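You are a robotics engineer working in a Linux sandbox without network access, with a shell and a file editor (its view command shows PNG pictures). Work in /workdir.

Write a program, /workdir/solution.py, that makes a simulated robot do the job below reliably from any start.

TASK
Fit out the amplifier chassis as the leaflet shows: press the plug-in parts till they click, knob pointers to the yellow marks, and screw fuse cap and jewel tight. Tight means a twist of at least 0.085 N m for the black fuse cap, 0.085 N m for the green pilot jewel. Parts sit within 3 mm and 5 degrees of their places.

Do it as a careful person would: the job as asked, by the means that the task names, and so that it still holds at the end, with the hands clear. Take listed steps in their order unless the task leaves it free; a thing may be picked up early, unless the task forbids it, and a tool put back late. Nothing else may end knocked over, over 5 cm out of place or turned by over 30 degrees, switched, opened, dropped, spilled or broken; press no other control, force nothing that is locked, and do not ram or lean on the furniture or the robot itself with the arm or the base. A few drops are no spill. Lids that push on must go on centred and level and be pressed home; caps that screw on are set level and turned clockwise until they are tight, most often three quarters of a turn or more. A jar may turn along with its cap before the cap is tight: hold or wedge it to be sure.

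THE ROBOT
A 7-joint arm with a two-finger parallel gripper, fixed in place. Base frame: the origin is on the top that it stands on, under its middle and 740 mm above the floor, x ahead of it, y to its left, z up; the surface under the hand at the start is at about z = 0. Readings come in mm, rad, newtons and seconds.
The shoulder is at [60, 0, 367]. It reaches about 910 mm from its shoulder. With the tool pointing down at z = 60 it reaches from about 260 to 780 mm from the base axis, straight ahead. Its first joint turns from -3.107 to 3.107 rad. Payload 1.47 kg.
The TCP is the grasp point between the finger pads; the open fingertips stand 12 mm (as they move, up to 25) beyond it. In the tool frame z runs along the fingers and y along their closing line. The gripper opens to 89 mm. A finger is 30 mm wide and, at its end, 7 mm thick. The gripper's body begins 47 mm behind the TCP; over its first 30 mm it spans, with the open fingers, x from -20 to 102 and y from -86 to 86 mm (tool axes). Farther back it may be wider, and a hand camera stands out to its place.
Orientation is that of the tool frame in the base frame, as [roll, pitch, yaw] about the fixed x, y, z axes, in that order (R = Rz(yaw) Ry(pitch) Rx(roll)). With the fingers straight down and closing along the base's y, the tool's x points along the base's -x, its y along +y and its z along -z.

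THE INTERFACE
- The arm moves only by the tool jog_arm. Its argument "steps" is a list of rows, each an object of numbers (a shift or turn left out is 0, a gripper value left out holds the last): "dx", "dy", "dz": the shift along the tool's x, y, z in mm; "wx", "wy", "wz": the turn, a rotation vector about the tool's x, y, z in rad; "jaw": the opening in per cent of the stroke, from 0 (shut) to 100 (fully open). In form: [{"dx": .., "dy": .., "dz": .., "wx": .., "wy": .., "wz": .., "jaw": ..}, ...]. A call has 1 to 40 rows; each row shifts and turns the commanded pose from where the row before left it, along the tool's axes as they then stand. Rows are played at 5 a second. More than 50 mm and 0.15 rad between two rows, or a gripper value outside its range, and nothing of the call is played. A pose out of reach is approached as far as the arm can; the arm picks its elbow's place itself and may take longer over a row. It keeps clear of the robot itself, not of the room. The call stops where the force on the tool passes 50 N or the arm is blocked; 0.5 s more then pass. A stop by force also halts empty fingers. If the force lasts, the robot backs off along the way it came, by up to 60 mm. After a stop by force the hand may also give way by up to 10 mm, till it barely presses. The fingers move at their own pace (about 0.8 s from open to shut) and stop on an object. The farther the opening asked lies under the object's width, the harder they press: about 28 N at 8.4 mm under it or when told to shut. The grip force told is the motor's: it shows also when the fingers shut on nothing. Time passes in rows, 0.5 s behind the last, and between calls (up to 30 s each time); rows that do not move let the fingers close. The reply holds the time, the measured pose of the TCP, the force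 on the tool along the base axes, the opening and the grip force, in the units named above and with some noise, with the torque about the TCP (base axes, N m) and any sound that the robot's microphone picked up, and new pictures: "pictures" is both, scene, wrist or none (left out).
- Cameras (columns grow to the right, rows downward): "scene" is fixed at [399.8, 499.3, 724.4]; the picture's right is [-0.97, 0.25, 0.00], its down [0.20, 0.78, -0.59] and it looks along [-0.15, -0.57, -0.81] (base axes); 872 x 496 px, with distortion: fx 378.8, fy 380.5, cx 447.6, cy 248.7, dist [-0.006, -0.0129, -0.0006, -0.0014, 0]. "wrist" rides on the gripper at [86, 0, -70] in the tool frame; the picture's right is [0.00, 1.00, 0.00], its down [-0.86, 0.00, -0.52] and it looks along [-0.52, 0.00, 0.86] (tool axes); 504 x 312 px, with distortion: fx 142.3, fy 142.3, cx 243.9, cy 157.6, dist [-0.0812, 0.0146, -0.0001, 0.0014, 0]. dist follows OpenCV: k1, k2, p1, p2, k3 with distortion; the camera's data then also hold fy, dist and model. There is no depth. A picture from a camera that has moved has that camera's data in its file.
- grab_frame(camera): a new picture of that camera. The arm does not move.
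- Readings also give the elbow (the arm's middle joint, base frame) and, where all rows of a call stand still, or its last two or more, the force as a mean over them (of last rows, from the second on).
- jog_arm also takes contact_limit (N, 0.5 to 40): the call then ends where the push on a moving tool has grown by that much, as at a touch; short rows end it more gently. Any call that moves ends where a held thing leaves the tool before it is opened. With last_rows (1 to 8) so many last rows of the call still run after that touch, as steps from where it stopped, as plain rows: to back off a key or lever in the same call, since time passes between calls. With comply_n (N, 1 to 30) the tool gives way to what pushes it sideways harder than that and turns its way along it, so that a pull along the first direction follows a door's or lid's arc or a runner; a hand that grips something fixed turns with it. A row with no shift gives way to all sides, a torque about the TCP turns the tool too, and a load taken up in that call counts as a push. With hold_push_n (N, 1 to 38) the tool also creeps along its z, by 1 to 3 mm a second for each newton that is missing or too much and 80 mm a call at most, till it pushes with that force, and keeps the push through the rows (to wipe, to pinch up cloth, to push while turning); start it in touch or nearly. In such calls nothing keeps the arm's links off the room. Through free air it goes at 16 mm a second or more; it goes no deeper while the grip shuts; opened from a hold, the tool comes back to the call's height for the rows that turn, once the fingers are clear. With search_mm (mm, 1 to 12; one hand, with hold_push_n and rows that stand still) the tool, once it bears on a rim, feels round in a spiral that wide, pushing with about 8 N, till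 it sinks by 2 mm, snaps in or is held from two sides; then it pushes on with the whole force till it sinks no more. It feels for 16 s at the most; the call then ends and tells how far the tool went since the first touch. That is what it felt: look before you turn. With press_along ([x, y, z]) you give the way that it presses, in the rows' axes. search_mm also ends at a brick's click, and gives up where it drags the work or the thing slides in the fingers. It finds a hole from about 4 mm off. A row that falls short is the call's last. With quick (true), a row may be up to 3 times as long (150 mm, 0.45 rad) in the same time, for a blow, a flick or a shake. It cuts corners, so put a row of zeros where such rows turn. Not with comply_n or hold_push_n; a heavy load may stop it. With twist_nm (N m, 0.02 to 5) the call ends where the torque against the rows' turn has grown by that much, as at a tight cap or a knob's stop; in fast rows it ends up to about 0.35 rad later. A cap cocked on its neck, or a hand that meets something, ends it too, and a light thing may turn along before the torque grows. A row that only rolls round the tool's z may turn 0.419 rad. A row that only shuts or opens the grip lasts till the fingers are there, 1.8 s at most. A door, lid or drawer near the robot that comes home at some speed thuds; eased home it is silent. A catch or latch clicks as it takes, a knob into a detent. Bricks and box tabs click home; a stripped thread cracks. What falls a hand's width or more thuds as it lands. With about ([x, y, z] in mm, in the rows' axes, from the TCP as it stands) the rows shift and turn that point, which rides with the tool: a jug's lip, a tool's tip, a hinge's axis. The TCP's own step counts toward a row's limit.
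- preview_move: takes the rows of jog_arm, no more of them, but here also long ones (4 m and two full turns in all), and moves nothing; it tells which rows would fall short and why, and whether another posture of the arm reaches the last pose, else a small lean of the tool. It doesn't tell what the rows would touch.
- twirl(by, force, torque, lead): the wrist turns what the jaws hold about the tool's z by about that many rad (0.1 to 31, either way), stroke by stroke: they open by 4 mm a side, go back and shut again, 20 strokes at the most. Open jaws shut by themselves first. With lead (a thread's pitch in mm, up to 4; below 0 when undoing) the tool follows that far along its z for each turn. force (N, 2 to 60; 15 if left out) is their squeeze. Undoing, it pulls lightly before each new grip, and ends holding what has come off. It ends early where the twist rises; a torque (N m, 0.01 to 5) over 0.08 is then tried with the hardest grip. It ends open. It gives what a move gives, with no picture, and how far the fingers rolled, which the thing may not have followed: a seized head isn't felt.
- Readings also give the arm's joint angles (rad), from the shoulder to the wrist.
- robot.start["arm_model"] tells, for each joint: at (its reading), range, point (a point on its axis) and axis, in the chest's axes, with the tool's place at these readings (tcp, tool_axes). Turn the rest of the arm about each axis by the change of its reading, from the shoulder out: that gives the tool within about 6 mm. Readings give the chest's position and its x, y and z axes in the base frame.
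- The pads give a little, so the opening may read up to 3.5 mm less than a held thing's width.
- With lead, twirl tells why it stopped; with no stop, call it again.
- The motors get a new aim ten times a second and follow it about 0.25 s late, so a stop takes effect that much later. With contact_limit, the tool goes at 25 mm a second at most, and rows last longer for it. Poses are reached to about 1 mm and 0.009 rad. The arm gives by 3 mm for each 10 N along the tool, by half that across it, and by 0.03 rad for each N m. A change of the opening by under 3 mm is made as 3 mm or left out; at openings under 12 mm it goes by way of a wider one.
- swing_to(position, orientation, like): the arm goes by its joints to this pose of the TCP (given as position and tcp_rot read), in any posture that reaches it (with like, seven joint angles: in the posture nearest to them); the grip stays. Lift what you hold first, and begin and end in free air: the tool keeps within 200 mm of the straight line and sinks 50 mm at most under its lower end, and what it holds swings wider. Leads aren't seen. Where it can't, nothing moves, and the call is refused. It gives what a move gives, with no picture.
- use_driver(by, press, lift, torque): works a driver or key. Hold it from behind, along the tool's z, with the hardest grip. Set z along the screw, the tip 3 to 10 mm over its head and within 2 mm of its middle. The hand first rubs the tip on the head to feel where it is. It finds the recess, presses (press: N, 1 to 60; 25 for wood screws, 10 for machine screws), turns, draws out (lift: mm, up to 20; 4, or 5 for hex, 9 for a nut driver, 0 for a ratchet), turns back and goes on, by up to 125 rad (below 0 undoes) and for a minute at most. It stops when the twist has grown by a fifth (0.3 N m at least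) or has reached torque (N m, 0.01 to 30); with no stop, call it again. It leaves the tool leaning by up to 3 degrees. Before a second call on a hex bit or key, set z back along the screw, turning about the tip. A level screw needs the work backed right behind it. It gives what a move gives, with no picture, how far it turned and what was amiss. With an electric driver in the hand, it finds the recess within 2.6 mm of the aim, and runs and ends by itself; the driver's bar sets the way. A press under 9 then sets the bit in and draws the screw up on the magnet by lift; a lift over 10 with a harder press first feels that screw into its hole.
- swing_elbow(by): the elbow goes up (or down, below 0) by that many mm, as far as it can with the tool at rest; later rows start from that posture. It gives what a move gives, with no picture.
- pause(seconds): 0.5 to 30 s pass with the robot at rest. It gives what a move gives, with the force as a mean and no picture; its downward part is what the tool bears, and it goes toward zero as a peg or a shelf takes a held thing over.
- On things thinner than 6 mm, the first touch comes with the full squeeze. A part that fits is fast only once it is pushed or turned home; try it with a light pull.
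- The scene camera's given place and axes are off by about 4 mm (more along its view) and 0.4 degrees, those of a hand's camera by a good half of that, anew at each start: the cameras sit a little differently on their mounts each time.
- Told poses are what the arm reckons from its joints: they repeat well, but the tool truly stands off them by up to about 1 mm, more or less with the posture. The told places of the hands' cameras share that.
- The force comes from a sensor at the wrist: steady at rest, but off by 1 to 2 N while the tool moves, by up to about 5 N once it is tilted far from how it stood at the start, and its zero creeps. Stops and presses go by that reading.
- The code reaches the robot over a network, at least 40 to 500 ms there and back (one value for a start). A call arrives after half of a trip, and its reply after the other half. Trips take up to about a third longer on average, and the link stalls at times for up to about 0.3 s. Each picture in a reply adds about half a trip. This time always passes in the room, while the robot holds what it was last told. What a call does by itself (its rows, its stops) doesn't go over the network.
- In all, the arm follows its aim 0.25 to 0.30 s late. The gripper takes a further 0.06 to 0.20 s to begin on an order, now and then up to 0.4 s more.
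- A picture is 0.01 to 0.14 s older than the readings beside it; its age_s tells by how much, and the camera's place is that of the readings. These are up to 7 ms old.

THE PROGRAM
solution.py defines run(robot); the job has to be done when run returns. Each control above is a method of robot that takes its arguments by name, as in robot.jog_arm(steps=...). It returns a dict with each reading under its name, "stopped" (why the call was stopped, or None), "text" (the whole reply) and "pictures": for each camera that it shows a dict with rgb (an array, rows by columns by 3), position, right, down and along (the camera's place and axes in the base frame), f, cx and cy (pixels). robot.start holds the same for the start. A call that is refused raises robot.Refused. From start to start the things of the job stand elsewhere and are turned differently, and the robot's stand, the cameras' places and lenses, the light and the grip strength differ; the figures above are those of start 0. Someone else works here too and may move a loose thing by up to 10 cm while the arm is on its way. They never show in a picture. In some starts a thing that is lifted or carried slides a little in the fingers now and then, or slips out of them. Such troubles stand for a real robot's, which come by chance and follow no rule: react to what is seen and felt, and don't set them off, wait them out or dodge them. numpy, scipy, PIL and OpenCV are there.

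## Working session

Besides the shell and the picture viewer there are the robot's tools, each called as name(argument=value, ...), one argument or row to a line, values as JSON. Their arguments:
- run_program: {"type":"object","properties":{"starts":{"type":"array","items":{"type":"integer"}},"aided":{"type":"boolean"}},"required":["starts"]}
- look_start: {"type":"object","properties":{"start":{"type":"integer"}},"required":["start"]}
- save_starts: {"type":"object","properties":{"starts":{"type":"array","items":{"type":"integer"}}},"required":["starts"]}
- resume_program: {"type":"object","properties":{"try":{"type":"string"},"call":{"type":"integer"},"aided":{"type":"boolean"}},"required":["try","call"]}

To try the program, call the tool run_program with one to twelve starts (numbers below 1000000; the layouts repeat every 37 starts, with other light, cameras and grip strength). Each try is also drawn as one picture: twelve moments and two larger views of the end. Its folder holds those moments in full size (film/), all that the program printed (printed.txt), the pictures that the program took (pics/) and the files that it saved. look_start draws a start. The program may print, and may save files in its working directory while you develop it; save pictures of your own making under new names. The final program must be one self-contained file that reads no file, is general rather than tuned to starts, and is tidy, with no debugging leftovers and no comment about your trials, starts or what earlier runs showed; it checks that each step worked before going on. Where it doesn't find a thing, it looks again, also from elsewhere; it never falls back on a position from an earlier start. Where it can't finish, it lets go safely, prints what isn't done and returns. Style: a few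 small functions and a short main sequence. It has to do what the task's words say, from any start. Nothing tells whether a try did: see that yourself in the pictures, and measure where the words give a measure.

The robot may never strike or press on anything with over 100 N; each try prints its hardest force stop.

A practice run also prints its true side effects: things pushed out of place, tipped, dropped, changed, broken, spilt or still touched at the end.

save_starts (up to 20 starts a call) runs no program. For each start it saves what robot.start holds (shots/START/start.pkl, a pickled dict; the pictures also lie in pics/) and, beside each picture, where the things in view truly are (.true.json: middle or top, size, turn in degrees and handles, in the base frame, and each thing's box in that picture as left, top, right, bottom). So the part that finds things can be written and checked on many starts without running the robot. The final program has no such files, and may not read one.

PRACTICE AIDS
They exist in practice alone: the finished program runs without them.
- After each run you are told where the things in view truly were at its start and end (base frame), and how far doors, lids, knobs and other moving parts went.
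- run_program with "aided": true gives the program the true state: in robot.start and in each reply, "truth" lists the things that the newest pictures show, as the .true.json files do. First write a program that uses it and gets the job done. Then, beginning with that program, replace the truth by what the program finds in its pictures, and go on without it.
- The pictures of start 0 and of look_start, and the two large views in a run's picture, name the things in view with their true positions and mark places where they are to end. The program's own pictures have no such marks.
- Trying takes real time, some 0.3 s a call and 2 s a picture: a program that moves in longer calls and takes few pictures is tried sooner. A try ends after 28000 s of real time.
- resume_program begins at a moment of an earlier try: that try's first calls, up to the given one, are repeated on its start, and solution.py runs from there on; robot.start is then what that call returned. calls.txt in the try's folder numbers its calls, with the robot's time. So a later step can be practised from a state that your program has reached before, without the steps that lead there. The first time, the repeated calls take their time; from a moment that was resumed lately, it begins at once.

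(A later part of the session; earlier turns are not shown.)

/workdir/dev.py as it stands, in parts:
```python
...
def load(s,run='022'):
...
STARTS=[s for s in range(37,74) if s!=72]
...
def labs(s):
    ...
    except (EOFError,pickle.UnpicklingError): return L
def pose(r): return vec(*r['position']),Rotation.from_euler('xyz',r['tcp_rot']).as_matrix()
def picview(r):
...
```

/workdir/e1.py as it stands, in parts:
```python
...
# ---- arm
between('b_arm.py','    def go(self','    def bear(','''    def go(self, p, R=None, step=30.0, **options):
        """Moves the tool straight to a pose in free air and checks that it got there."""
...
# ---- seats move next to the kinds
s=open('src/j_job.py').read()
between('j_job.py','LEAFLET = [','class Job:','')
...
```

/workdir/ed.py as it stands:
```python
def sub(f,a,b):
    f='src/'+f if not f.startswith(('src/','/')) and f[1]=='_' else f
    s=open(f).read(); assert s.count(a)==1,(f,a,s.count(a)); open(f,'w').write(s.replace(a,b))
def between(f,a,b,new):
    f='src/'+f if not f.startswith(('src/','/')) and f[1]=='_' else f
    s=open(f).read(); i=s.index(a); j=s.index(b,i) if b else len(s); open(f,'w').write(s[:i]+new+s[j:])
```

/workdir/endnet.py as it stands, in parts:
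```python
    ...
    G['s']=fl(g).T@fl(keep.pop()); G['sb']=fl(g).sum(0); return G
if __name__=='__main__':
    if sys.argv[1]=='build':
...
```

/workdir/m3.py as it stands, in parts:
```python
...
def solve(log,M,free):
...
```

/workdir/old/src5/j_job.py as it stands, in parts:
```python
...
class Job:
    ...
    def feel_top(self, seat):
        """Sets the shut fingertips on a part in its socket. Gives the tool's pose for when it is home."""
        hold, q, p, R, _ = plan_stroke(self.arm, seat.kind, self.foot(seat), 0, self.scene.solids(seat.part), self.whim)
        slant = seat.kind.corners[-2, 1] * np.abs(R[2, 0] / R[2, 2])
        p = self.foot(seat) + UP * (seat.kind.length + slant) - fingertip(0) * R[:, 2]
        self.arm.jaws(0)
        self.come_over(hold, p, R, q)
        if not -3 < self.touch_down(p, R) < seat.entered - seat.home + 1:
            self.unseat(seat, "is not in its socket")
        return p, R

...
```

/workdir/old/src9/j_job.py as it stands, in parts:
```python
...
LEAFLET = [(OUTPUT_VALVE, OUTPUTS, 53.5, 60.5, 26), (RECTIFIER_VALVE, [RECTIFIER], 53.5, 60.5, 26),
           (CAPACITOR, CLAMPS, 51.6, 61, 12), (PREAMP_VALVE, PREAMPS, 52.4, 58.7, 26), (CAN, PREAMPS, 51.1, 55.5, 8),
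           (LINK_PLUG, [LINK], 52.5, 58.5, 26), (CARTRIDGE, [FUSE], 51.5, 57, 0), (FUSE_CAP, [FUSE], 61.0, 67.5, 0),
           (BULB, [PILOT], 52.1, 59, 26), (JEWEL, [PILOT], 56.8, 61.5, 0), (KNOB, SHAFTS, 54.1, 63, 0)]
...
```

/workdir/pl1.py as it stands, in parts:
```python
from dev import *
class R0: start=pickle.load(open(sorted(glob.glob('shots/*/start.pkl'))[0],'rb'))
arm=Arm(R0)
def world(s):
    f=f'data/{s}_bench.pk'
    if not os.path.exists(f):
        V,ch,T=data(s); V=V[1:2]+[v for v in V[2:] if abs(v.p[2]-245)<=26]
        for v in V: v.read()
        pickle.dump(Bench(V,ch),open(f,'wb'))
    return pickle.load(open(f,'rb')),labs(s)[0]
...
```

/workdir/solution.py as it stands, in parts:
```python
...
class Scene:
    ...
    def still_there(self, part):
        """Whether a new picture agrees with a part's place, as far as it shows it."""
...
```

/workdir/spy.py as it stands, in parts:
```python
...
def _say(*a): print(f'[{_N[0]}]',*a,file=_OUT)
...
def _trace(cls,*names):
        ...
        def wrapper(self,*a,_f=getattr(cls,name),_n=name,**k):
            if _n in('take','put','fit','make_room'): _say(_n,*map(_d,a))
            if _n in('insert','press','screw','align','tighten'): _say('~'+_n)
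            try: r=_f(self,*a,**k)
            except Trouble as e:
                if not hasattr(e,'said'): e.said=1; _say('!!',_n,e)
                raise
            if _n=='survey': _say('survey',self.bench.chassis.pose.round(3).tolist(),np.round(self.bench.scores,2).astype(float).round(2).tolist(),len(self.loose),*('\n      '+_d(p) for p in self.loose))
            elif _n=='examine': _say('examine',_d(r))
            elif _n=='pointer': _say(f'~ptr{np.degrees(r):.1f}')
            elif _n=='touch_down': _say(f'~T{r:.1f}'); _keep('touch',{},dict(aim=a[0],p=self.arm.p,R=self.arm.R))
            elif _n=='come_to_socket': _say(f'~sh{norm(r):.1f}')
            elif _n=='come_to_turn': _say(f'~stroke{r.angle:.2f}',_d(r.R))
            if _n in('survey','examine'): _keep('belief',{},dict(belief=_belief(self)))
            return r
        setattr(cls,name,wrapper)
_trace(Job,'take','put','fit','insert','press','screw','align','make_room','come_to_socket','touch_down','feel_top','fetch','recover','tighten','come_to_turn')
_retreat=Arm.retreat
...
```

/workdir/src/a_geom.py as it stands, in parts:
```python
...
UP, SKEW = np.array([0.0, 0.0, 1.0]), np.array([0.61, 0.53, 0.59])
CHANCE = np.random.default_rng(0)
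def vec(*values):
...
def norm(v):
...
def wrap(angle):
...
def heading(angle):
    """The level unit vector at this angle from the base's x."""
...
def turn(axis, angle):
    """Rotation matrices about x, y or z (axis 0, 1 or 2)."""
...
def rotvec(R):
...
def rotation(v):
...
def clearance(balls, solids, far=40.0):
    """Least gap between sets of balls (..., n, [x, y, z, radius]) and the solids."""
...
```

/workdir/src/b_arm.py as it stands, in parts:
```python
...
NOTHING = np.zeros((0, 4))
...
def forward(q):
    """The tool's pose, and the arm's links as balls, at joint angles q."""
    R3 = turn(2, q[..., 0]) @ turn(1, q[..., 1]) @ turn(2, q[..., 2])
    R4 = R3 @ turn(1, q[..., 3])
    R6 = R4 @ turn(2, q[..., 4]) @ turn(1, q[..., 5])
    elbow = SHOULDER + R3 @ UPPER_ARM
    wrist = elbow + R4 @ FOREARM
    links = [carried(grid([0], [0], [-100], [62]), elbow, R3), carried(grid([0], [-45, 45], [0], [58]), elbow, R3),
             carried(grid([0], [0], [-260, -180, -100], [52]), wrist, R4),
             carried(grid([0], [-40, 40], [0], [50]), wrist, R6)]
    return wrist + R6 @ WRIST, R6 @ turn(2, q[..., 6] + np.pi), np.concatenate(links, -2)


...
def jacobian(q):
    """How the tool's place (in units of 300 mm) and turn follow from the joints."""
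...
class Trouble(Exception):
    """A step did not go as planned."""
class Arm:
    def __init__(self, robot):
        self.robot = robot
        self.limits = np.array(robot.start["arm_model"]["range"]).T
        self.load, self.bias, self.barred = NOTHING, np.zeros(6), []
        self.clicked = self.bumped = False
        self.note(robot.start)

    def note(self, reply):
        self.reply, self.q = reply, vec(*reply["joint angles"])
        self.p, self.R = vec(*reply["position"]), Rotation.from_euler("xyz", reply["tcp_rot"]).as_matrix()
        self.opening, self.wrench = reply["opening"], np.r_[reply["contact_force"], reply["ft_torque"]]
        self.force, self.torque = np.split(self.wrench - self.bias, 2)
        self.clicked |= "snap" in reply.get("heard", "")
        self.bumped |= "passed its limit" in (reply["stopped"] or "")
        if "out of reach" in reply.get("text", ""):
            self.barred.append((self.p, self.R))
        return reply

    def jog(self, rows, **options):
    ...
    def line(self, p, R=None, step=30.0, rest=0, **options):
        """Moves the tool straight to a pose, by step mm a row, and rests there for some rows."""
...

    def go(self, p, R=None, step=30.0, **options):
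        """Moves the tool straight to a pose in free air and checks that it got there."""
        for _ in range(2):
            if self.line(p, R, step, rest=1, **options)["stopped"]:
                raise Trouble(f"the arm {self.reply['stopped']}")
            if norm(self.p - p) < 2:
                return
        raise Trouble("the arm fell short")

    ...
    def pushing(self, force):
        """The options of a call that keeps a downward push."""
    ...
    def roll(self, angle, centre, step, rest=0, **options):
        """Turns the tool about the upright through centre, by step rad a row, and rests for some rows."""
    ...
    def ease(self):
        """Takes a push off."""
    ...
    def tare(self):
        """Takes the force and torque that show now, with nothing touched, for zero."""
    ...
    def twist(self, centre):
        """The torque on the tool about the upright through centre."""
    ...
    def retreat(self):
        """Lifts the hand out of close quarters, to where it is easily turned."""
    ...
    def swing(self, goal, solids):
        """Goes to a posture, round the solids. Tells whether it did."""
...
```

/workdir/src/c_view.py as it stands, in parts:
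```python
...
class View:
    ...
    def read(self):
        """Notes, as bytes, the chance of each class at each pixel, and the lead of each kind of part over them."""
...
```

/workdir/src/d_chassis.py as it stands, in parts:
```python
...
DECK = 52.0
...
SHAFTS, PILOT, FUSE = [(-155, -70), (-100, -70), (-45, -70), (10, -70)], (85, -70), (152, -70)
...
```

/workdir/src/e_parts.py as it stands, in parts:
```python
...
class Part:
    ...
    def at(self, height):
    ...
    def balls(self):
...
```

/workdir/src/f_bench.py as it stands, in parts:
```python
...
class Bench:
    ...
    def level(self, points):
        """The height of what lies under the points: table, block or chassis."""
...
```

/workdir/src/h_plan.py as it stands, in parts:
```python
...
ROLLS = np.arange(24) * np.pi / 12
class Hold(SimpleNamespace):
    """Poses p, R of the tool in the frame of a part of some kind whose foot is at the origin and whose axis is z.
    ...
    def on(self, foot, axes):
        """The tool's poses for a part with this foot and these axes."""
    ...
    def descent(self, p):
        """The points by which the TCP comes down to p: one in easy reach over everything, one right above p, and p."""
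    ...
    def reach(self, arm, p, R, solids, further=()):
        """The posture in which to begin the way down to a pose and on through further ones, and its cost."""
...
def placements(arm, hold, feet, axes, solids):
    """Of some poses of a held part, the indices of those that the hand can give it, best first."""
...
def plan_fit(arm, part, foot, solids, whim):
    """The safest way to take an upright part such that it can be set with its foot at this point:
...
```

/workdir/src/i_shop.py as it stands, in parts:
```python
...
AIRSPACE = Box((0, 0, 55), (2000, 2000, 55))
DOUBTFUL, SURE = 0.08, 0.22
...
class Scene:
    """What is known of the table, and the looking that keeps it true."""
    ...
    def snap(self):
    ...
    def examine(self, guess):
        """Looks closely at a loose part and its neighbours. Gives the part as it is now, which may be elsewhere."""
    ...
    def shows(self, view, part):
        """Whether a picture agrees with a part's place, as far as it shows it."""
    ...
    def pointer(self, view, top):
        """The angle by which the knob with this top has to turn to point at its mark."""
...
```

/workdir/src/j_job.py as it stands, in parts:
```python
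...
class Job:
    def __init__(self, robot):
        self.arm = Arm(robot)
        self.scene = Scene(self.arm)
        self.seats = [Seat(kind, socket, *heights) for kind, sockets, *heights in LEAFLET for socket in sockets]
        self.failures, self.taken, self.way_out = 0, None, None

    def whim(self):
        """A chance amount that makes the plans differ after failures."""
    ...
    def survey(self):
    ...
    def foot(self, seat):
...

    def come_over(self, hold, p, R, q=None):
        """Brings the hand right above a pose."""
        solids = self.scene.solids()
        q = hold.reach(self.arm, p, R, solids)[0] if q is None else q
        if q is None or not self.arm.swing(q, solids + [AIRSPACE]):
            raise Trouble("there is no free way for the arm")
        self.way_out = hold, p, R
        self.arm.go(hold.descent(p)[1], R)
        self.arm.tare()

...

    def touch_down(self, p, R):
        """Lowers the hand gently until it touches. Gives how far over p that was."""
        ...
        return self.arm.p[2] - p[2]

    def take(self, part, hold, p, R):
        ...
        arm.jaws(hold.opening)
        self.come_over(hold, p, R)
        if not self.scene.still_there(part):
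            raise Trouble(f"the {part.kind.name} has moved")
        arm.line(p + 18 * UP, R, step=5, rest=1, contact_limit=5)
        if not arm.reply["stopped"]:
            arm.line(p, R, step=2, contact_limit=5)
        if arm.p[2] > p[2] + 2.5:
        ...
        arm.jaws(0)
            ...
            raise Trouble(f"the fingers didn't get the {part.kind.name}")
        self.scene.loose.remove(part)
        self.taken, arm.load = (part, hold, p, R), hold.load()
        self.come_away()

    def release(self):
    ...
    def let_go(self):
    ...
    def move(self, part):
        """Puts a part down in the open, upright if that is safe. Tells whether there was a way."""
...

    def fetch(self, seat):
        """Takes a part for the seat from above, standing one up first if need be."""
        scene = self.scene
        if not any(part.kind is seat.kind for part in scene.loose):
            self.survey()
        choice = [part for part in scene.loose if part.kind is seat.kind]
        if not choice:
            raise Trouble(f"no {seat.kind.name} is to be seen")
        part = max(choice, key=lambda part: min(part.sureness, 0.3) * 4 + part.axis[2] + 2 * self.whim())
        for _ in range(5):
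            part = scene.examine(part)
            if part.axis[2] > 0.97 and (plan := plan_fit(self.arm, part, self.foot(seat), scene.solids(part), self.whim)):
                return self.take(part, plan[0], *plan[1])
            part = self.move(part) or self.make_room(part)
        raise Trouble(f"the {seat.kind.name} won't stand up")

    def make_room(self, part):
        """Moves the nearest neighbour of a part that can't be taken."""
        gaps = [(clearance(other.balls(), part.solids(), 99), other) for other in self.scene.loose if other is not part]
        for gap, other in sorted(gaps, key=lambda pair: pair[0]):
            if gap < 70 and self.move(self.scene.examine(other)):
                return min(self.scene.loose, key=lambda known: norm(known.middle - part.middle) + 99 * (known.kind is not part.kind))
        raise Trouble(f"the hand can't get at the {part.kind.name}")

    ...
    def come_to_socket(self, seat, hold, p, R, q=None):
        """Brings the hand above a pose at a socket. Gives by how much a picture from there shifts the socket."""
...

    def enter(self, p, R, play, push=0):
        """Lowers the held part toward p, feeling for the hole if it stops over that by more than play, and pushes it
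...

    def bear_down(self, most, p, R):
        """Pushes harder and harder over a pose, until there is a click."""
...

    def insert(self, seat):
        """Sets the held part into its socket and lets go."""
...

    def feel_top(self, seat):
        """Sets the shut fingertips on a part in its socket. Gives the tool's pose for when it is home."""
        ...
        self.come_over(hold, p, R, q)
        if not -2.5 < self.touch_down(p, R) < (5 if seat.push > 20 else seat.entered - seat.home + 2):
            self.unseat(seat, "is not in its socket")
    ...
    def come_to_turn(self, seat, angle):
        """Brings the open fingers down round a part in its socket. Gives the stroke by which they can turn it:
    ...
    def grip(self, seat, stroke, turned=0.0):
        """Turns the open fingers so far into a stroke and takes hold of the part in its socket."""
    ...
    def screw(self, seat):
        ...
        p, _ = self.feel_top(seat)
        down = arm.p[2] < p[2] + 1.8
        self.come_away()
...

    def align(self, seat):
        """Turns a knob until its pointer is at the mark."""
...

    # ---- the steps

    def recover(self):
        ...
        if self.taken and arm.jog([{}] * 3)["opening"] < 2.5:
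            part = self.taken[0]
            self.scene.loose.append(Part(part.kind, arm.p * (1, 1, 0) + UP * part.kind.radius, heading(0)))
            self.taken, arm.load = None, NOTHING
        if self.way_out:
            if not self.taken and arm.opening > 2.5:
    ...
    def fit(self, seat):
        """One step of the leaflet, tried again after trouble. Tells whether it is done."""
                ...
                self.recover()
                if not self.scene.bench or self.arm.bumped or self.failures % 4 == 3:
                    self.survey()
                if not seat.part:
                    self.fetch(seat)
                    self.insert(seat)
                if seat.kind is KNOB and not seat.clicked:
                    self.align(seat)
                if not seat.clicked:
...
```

```bash
cd /workdir; export OMP_NUM_THREADS=1 OPENBLAS_NUM_THREADS=1; cat > e2.py <<'E'
from ed import *
J='j_job.py'
sub(J,'self.failures, self.taken, self.way_out = 0, None, None','self.failures, self.taken, self.way_out, self.sight = 0, None, None, None')
between(J,'    def come_over(','    def touch_down(','''    def come_over(self, hold, p, R, q=None, **options):
        """Brings the hand right above a pose."""
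        solids = self.scene.solids()
        q = hold.reach(self.arm, p, R, solids)[0] if q is None else q
        if q is None or not self.arm.swing(q, solids + [AIRSPACE]):
            raise Trouble("there is no free way for the arm")
        self.way_out = hold, p, R
        self.arm.go(hold.descent(p)[1], R, **options)
        self.arm.tare()

    def come_away(self):
        """Lifts the hand straight up, and back to where it came from."""
        arm, (hold, p, _) = self.arm, self.way_out
        top, above, _ = hold.descent(p)
        arm.ease()
        if arm.p[2] < above[2] - 3:
            arm.go(vec(*arm.p[:2], above[2]), step=6, tolerance=20)
        arm.go(top, tolerance=np.inf)
        self.way_out = None
        if arm.p[2] < top[2] - 30:
            arm.retreat()

''')
sub('b_arm.py','def go(self, p, R=None, step=30.0, **options):','def go(self, p, R=None, step=30.0, tolerance=2, **options):')
sub('b_arm.py','if norm(self.p - p) < 2:','if norm(self.p - p) < tolerance:')
sub(J,'''        if not self.scene.still_there(part):
''','''        self.sight = self.scene.snap()
        if not self.scene.shows(self.sight, part):
''')
sub(J,'''        self.scene.loose.remove(part)
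        self.taken, arm.load = (part, hold, p, R), hold.load()
''','''        hold = Hold(**vars(hold) | {"p": hold.p + hold.R @ ((arm.p - p) @ R * (1, 0, 1))})
        self.scene.loose.remove(part)
        self.taken, arm.load = (part, hold, arm.p, R), hold.load()
''')
sub(J,'''        self.come_over(hold, p, R)
        if self.scene.bench.level(part.middle) > part.at(0)[2] + 4 and part.axis[2] > 0.99:
            self.enter(p, R, 4)
        elif self.touch_down(p, R) > 14 and not anyhow:
            raise Trouble("something is in the way on the table")
''','''        self.come_over(hold, p, R, contact_limit=8)
        if self.scene.bench.level(part.middle) > part.at(0)[2] + 4 and part.axis[2] > 0.99:
            self.enter(p, R, 4)
        elif self.touch_down(p, R) > 14 and not anyhow:
            self.scene.stale = True
            raise Trouble("something is in the way on the table")
''')
between(J,'    def fetch(','    def make_room(','''    def fetch(self, seat):
        """Takes a part for the seat from above, standing one up first if need be. One that is found in the socket
        is left there, unless it has failed there. What lies on the chassis goes first."""
        scene = self.scene
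        if not any(part.kind is seat.kind for part in scene.loose):
            self.survey()
        choice = [part for part in scene.loose if part.kind is seat.kind]
        if not choice:
            raise Trouble(f"no {seat.kind.name} is to be seen")
        part = max(choice, key=lambda part: min(part.sureness, 0.3) * 4 + part.axis[2] + 2 * self.whim()
                   + 20 * (part.middle[2] > DECK + part.kind.length / 2 - 2 and part.sureness > SURE))
        for _ in range(5):
            part = scene.examine(part)
            if norm(part.at(0) - self.foot(seat)) < 6 and self.failures % 3 != 2:
                scene.loose.remove(part)
                return self.seated(seat, False)
            if part.axis[2] > 0.97 and (plan := plan_fit(self.arm, part, self.foot(seat), scene.solids(part), self.whim)):
                return self.take(part, plan[0], *plan[1])
            part = self.move(part) or self.make_room(part)
        raise Trouble(f"the {seat.kind.name} won't stand up")

''')
sub(J,"+ 20 * (part.middle[2] > DECK + part.kind.length / 2 - 2 and part.sureness > SURE))","+ 20 * (scene.bench.level(part.middle) > 30 and part.sureness > SURE))")
between(J,'    def enter(','    def bear_down(','''    def held_sideways(self):
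        """Whether something keeps the held part from moving to either side."""
        arm = self.arm
        arm.ease()
        start, ends = arm.p, []
        for side in (1, -1):
            arm.line(start + 4 * side * arm.R[:, 1], step=0.6, contact_limit=3.5)
            ends.append(arm.p)
        arm.line((ends[0] + ends[1]) / 2)
        return norm(ends[0] - ends[1]) < 4.5

    def enter(self, p, R, play):
        """Lowers the held part toward p, feeling for the hole if it stops over that by more than play. Tells whether
        it went in. A part that has slid in the fingers stops higher, but its hole holds it."""
        arm, arm.clicked = self.arm, False
        for tries, offset in enumerate([0 * UP, *2.2 * heading(CHANCE.uniform(0, 7) + vec(0, 2, 1, 3) * np.pi / 2)]):
            if tries:
                if arm.line(vec(*arm.p[:2], max(arm.p[2] + 6, p[2] + 22)), R, step=2, contact_limit=6)["stopped"]:
                    return True
                arm.go(vec(*(p + offset)[:2], arm.p[2]))
            if self.touch_down(p + offset, R) > play:
                arm.jog([{}] * 8, search_mm=3, **arm.pushing(11))
            if arm.clicked or arm.p[2] < p[2] + play and norm((arm.p - p)[:2]) < 5 or self.held_sideways():
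                return True
        return False

''')
between(J,'    def insert(','    def feel_top(','''    def turns_for(self, seat):
        """The turns about its axis in which the held part may be set in. A knob is kept off its mark,
        where it might click before it is turned true."""
        part, hold, _, R = self.taken
        if seat.kind is not KNOB:
            return turn(2, ROLLS)
        at_mark = rotvec(R @ hold.R.T)[2] + self.scene.pointer(self.sight, part.at(KNOB.length))
        return turn(2, ROLLS[np.abs(wrap(ROLLS - at_mark)) > 0.55])

    def insert(self, seat):
        """Sets the held part into its socket, pushes it as far as the fingers can, and lets go."""
        arm, hold, axes = self.arm, self.taken[1], self.turns_for(seat)
        ways = placements(arm, hold, self.foot(seat), axes, self.scene.solids())
        if not ways:
            raise Trouble("the hand can't get at the socket")
        p, R = hold.on(self.foot(seat), axes[min(ways[:4], key=lambda i: self.whim())])
        if not self.enter(p + self.come_to_socket(seat, hold, p, R), R, seat.entered - seat.home):
            raise Trouble(f"the {seat.kind.name} doesn't enter its socket")
        self.bear_down(seat.push, arm.p, R)
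        self.let_go()
        self.seated(seat, arm.clicked)
        self.come_away()

    def seated(self, seat, clicked):
        seat.part, seat.clicked = Part(seat.kind, self.foot(seat) + UP * seat.kind.length / 2), clicked
        self.scene.fitted.append(seat.part)

    def unseat(self, seat, why, lost=True):
        """Gives a part up as loose again."""
        self.scene.stale |= lost
        self.scene.fitted.remove(seat.part)
        self.scene.loose.append(seat.part)
        seat.part = None
        raise Trouble(f"the {seat.kind.name} {why}")

    def fail(self, seat, why):
        """Reports a fault of a part in its socket. Now and then it is given up, to be set in anew."""
        if self.failures % 3 == 1:
            self.unseat(seat, why, lost=False)
        raise Trouble(f"the {seat.kind.name} {why}")

''')
sub(J,'< (5 if seat.push > 20 else seat.entered - seat.home + 2):','< seat.entered - seat.home + 1:')
sub(J,'down = arm.p[2] < p[2] + 1.8','down = arm.p[2] < p[2] + 3')
between(J,'    def align(','    # ---- the steps','''    def read_knob(self, stroke):
        """The angle that a knob between the open fingers is short of its mark, as seen from two heights."""
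        top = stroke.centre + UP * (KNOB.length + 1.5)
        angle = self.scene.pointer(self.scene.snap(), top)
        if abs(angle) > 0.15:
            return angle
        self.arm.go(self.arm.p + 15 * UP)
        return angle + wrap(self.scene.pointer(self.scene.snap(), top) - angle) / 2

    def align(self, seat):
        """Turns a knob until its pointer is at the mark."""
        arm, stroke = self.arm, self.come_to_turn(seat, 2.0)
        for _ in range(6 + int(4 / stroke.angle)):
            angle = self.read_knob(stroke)
            if abs(angle) < np.radians(1.5):
                return self.come_away()
            angle, turned = np.clip(angle, -stroke.angle, stroke.angle), rotvec(arm.R @ stroke.R.T)[2]
            self.grip(seat, stroke, np.clip(turned, max(-angle, 0), stroke.angle - max(angle, 0)))
            arm.roll(angle, stroke.centre, 0.12, rest=2, twist_nm=0.12)
            self.release()
        self.fail(seat, "doesn't follow the fingers")

''')
sub(J,'''            part = self.taken[0]
            self.scene.loose.append(Part(part.kind, arm.p * (1, 1, 0) + UP * part.kind.radius, heading(0)))
            self.taken, arm.load = None, NOTHING
''','''            self.taken, arm.load, self.scene.stale = None, NOTHING, True
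''')
sub(J,'if not self.scene.bench or self.arm.bumped or','if self.scene.stale or self.arm.bumped or')
sub(J,'''                    self.fetch(seat)
                    self.insert(seat)
''','''                    self.fetch(seat)
                if self.taken:
                    self.insert(seat)
''')
E
python3 e2.py; python3 pack.py data/c48a.net data/e24.net; sed -i "s/elif _n=='pointer'/elif _n=='held_sideways': _say(f'~SIDE{int(r)}')\n            elif _n=='pointer'/; s/'tighten','come_to_turn')/'tighten','come_to_turn','held_sideways')/" spy.py; cat mk.sh; python3 -c "
from dev import *
print(len(LEAFLET))"
```

```text
#!/bin/bash
cd /workdir; cat src/[a-z]_*.py "$@" > solution.py; python3 -m py_compile solution.py
11
```

```bash
cd /workdir; export OMP_NUM_THREADS=1 OPENBLAS_NUM_THREADS=1; python3 - <<'E'
from ed import *
sub('j_job.py','''            raise Trouble(f"the {part.kind.name} has moved")
''','''            self.come_away()
            self.scene.examine(part)
            raise Trouble(f"the {part.kind.name} has moved")
''')
E
cat > mock.py <<'E'
# kinematic stand-in for the robot, with oracle perception: tests planning and routing only
import sys,collections,copy
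exec(open('/workdir/dev.py').read())
START=pickle.load(open(sorted(glob.glob('shots/*/start.pkl'))[0],'rb'))
STAT=collections.Counter(); LOG=[]
class Mock:
    class Refused(Exception): pass
    def __init__(s):
        s.start=START; s.q=vec(*START['joint angles']); s.lim=np.array(START['arm_model']['range']).T; s.open=88.9; s.width=0; s.n=0
    def reply(s):
        p,R,_=forward(s.q); s.n+=1
        return {'joint angles':s.q.tolist(),'position':p.tolist(),'tcp_rot':Rotation.from_matrix(R).as_euler('xyz').tolist(),'opening':s.open,'contact_force':[0,0,0],'ft_torque':[0,0,0],'stopped':None,'text':s.text}
    def jog_arm(s,steps,about=None,**o):
        p,R,_=forward(s.q); s.text=''; c=vec(*(about or (0,0,0)))
        for r in steps:
            if 'jaw' in r: s.open=max(r['jaw']*.889,s.width)
            if 'dx' not in r: continue
            R2=R@rotation(vec(r['wx'],r['wy'],r['wz'])); p=p+R@(c+vec(r['dx'],r['dy'],r['dz']))-R2@c; R=R2
            for _ in range(8):
                p1,R1,_=forward(s.q); e=np.r_[(p-p1)/300,rotvec(R@R1.T)]
                if norm(e)<5e-4: break
                J=jacobian(s.q); w=np.clip(np.minimum(s.q-s.lim[0],s.lim[1]-s.q)/.3,.02,1)
                dq=w*(J.T@np.linalg.solve((J*w)@J.T+1e-4*np.eye(6),e)); s.q=np.clip(s.q+dq*min(1,.3/norm(dq)),s.lim[0]+.02,s.lim[1]-.02)
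            else:
                if norm(e)>.01: s.text='out of reach'; STAT['short']+=1; break
        return s.reply()
    def swing_to(s,like,**o): STAT['legs']+=1; STAT['rad']+=norm(s.q-like); s.q=vec(*like); s.text=''; return s.reply()
def world(s): return pickle.load(open(f'data/{s}_bench.pk','rb')),labs(s)[0]
class View:
    mount=np.zeros(6)
    def __init__(s,pic=None):
        if pic: s.told_p=vec(*pic['position']); s.told_R=vec(pic['right'],pic['down'],pic['along']).T
class Search:
    def __init__(s,views,bench,known=()): s.known=known; STAT['1view']+=len(views)<2
    def find(s,kind,count,area):
        P=[p for p in TRUE if p.kind is kind and p not in s.known and norm((area-p.middle)[:,:2]).min()<8]
        return sorted(P,key=lambda p:norm((area.mean(0)-p.middle)[:2]))[:count]
rough_chassis=lambda v:BENCH.chassis
fit_chassis=lambda v,*a,**k:(BENCH.chassis,30)
_Bench=Bench
Scene.mask=lambda s,v:v; Scene.snap=lambda s:View(); Scene.shows=lambda *a:True
PTR=[]
def _ptr(s,v,top): return PTR.pop() if PTR else 0.
Scene.pointer=_ptr
def wrapf(cls,name):
    def deco(g): f=getattr(cls,name); setattr(cls,name,lambda *a,**k:g(f,*a,**k))
    return deco
@wrapf(Job,'take')
def _(f,j,part,hold,p,R):
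    j.arm.robot.width=hold.width; 
    LOG.append(f'take {part.kind.name} {part.middle.round()} tilt{np.degrees(np.arccos(-R[2,2])):.0f}')
    try: f(j,part,hold,p,R)
    finally:
        if j.taken: TRUE.remove(part)
    STAT['takes']+=1
    if DROP and CHANCE.random()<DROP: drop(j,part)
def scatter(j,kind,near,sd):
    for _ in range(999):
        a=heading(CHANCE.uniform(0,7))*np.sin(kind.tilt)+UP*np.cos(kind.tilt); m=near*(1,1,0)+sd*CHANCE.normal(size=3)*(1,1,0); x=BENCH.chassis.take(m)
        lv=float(BENCH.level(m)); new=Part(kind,m+UP*(kind.drop(a)+(lv if lv in(0,18,52) else 999)),a)
        if abs(x[0])<600 and -200<x[1]<200 and new.middle[2]<99 and clearance(new.balls()+(0,0,1,0),j.scene.solids())>-1: return new
def drop(j,part):
    new=scatter(j,part.kind,part.middle+CHANCE.random()*(BENCH.chassis.at(0,0,0)-part.middle),50); TRUE.append(new); STAT['drops']+=1
    LOG.append(f'drop {new.middle.round()} {BENCH.chassis.take(new.middle).round()}'); j.arm.robot.width=0; j.arm.robot.open=0; raise Trouble('dropped')
@wrapf(Job,'put')
def _(f,j,part,*a,**k):
    try: f(j,part,*a,**k)
    finally:
        if not j.taken: TRUE.append(part)
@wrapf(Job,'let_go')
def _(f,j): j.arm.robot.width=0; f(j)
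def _touch(j,p,R): j.arm.go(p,R); return 0.
Job.touch_down=_touch
def _bear(j,most,p,R): j.arm.clicked=most>20
Job.bear_down=_bear
@wrapf(Job,'grip')
def _(f,j,*a): j.arm.robot.width=j.way_out[0].width; f(j,*a); j.arm.robot.width=0
@wrapf(Job,'align')
def _(f,j,*a): PTR[:]=[1.,-2.]; f(j,*a)
def _screw(j,seat):
    st=j.come_to_turn(seat,-2.); j.grip(seat,st); j.arm.roll(st.angle,st.centre,.08); j.release(); j.grip(seat,st); j.release(); j.come_away(); j.feel_top(seat); j.come_away()
Job.screw=_screw
@wrapf(Arm,'route')
def _(f,arm,goal,solids):
    t=time.time(); r=f(arm,goal,solids); STAT['routes']+=1; STAT['troute']+=time.time()-t
    if not r: STAT['noroute']+=1; FAIL.append((arm.q,goal,solids,arm.opening,arm.load))
    return r
@wrapf(Arm,'retreat')
def _(f,arm): STAT['retreat']+=1; f(arm)
FAIL=[]; DROP=float(os.environ.get('DROP',0)); _print=print
def print(*a): LOG.append(' '.join(a)); NOTES.append(' '.join(a)[17:])
def sim(s,seed=0):
    global BENCH,TRUE,Bench,CHANCE,NOTES,JOB
    Bench=_Bench; BENCH,TRUE=world(s); Bench=lambda *a:BENCH; CHANCE=np.random.default_rng(seed); STAT.clear(); NOTES=[]; LOG.clear(); t=time.time()
    for p in TRUE:
        if p.axis[2]>.98: p.axis=UP
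    r=Mock(); JOB=j=Job(r); bad=[]
    for x in j.seats:
        if not j.fit(x): bad.append(x.kind.name); break
    _print(s%37,f'{time.time()-t:.0f}s calls {r.n}',{k:round(float(v)) for k,v in STAT.items() if v},'FAILED' if bad else '',*bad,*[f'\n     {n}x {k}' for k,n in collections.Counter(NOTES).items() if 'dropped' not in k],flush=True)
    if bad and DROP: _print('      ',[l for l in LOG if l.startswith('drop')][-1:])
if __name__=='__main__':
    for s in (STARTS[int(sys.argv[1])::2] if len(sys.argv)==2 else map(int,sys.argv[2:])): sim(s,int(os.environ.get('SEED',0)))
    pickle.dump(FAIL,open(f'data/fail{sys.argv[1]}.pk','wb'))
E
ls data/*_bench.pk | wc -l; timeout 550 python3 mock.py 0 38 51
```

```text
36
1 176s calls 746 {'routes': 139, 'troute': 15, 'legs': 235, 'rad': 330, 'takes': 26} 
14 103s calls 827 {'routes': 160, 'troute': 26, 'legs': 249, 'rad': 346, 'takes': 31, 'noroute': 1, 'retreat': 1} 
```

```bash
cd /workdir; export OMP_NUM_THREADS=1 OPENBLAS_NUM_THREADS=1; cat > cfg_full.py <<'E'
_MINUTES=85
def _setup(job):
    fit=job.fit
    job.fit=lambda seat: fit(seat) or True
ATTEMPTS=5
E
cp cfg_full.py cfg.py; cat >> cfg.py <<'E'
_line=Arm.line
def _l(self,p,R=None,step=30.,rest=0,**o):
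    r=_line(self,p,R,step,rest,**o)
    if step==.6: _say(f'~w{norm(self.p-p):.1f}')
    return r
Arm.line=_l
if _S%3==0:
    _enter=Job.enter
    def _e(self,p,R,play):
        if self.touch_down(p,R)>play: _say('~rim?'); self.held_sideways()
        r=_enter(self,p,R,play)
        if not self.arm.clicked: _say('~in?'); self.held_sideways()
        return r
    Job.enter=_e
if _S%3==1:
    _press=Job.press
    def _p(self,seat):
        _press(self,seat)
        if seat.kind is KNOB and seat.socket==SHAFTS[0]:
            st=self.come_to_turn(seat,.5); self.read_knob(st); self.grip(seat,st); _say('~TRYTURN'); self.arm.roll(.15,st.centre,.03,rest=2,twist_nm=.1); self.arm.twist(st.centre); self.release(); self.read_knob(st); self.come_away(); self.align(seat)
    Job.press=_p
E
./mk.sh spy.py; (nice -n 19 python3 mock.py 0 $(seq 37 71) 73 > v/mock1.log 2>&1 &)
```

```text
(no output)
```

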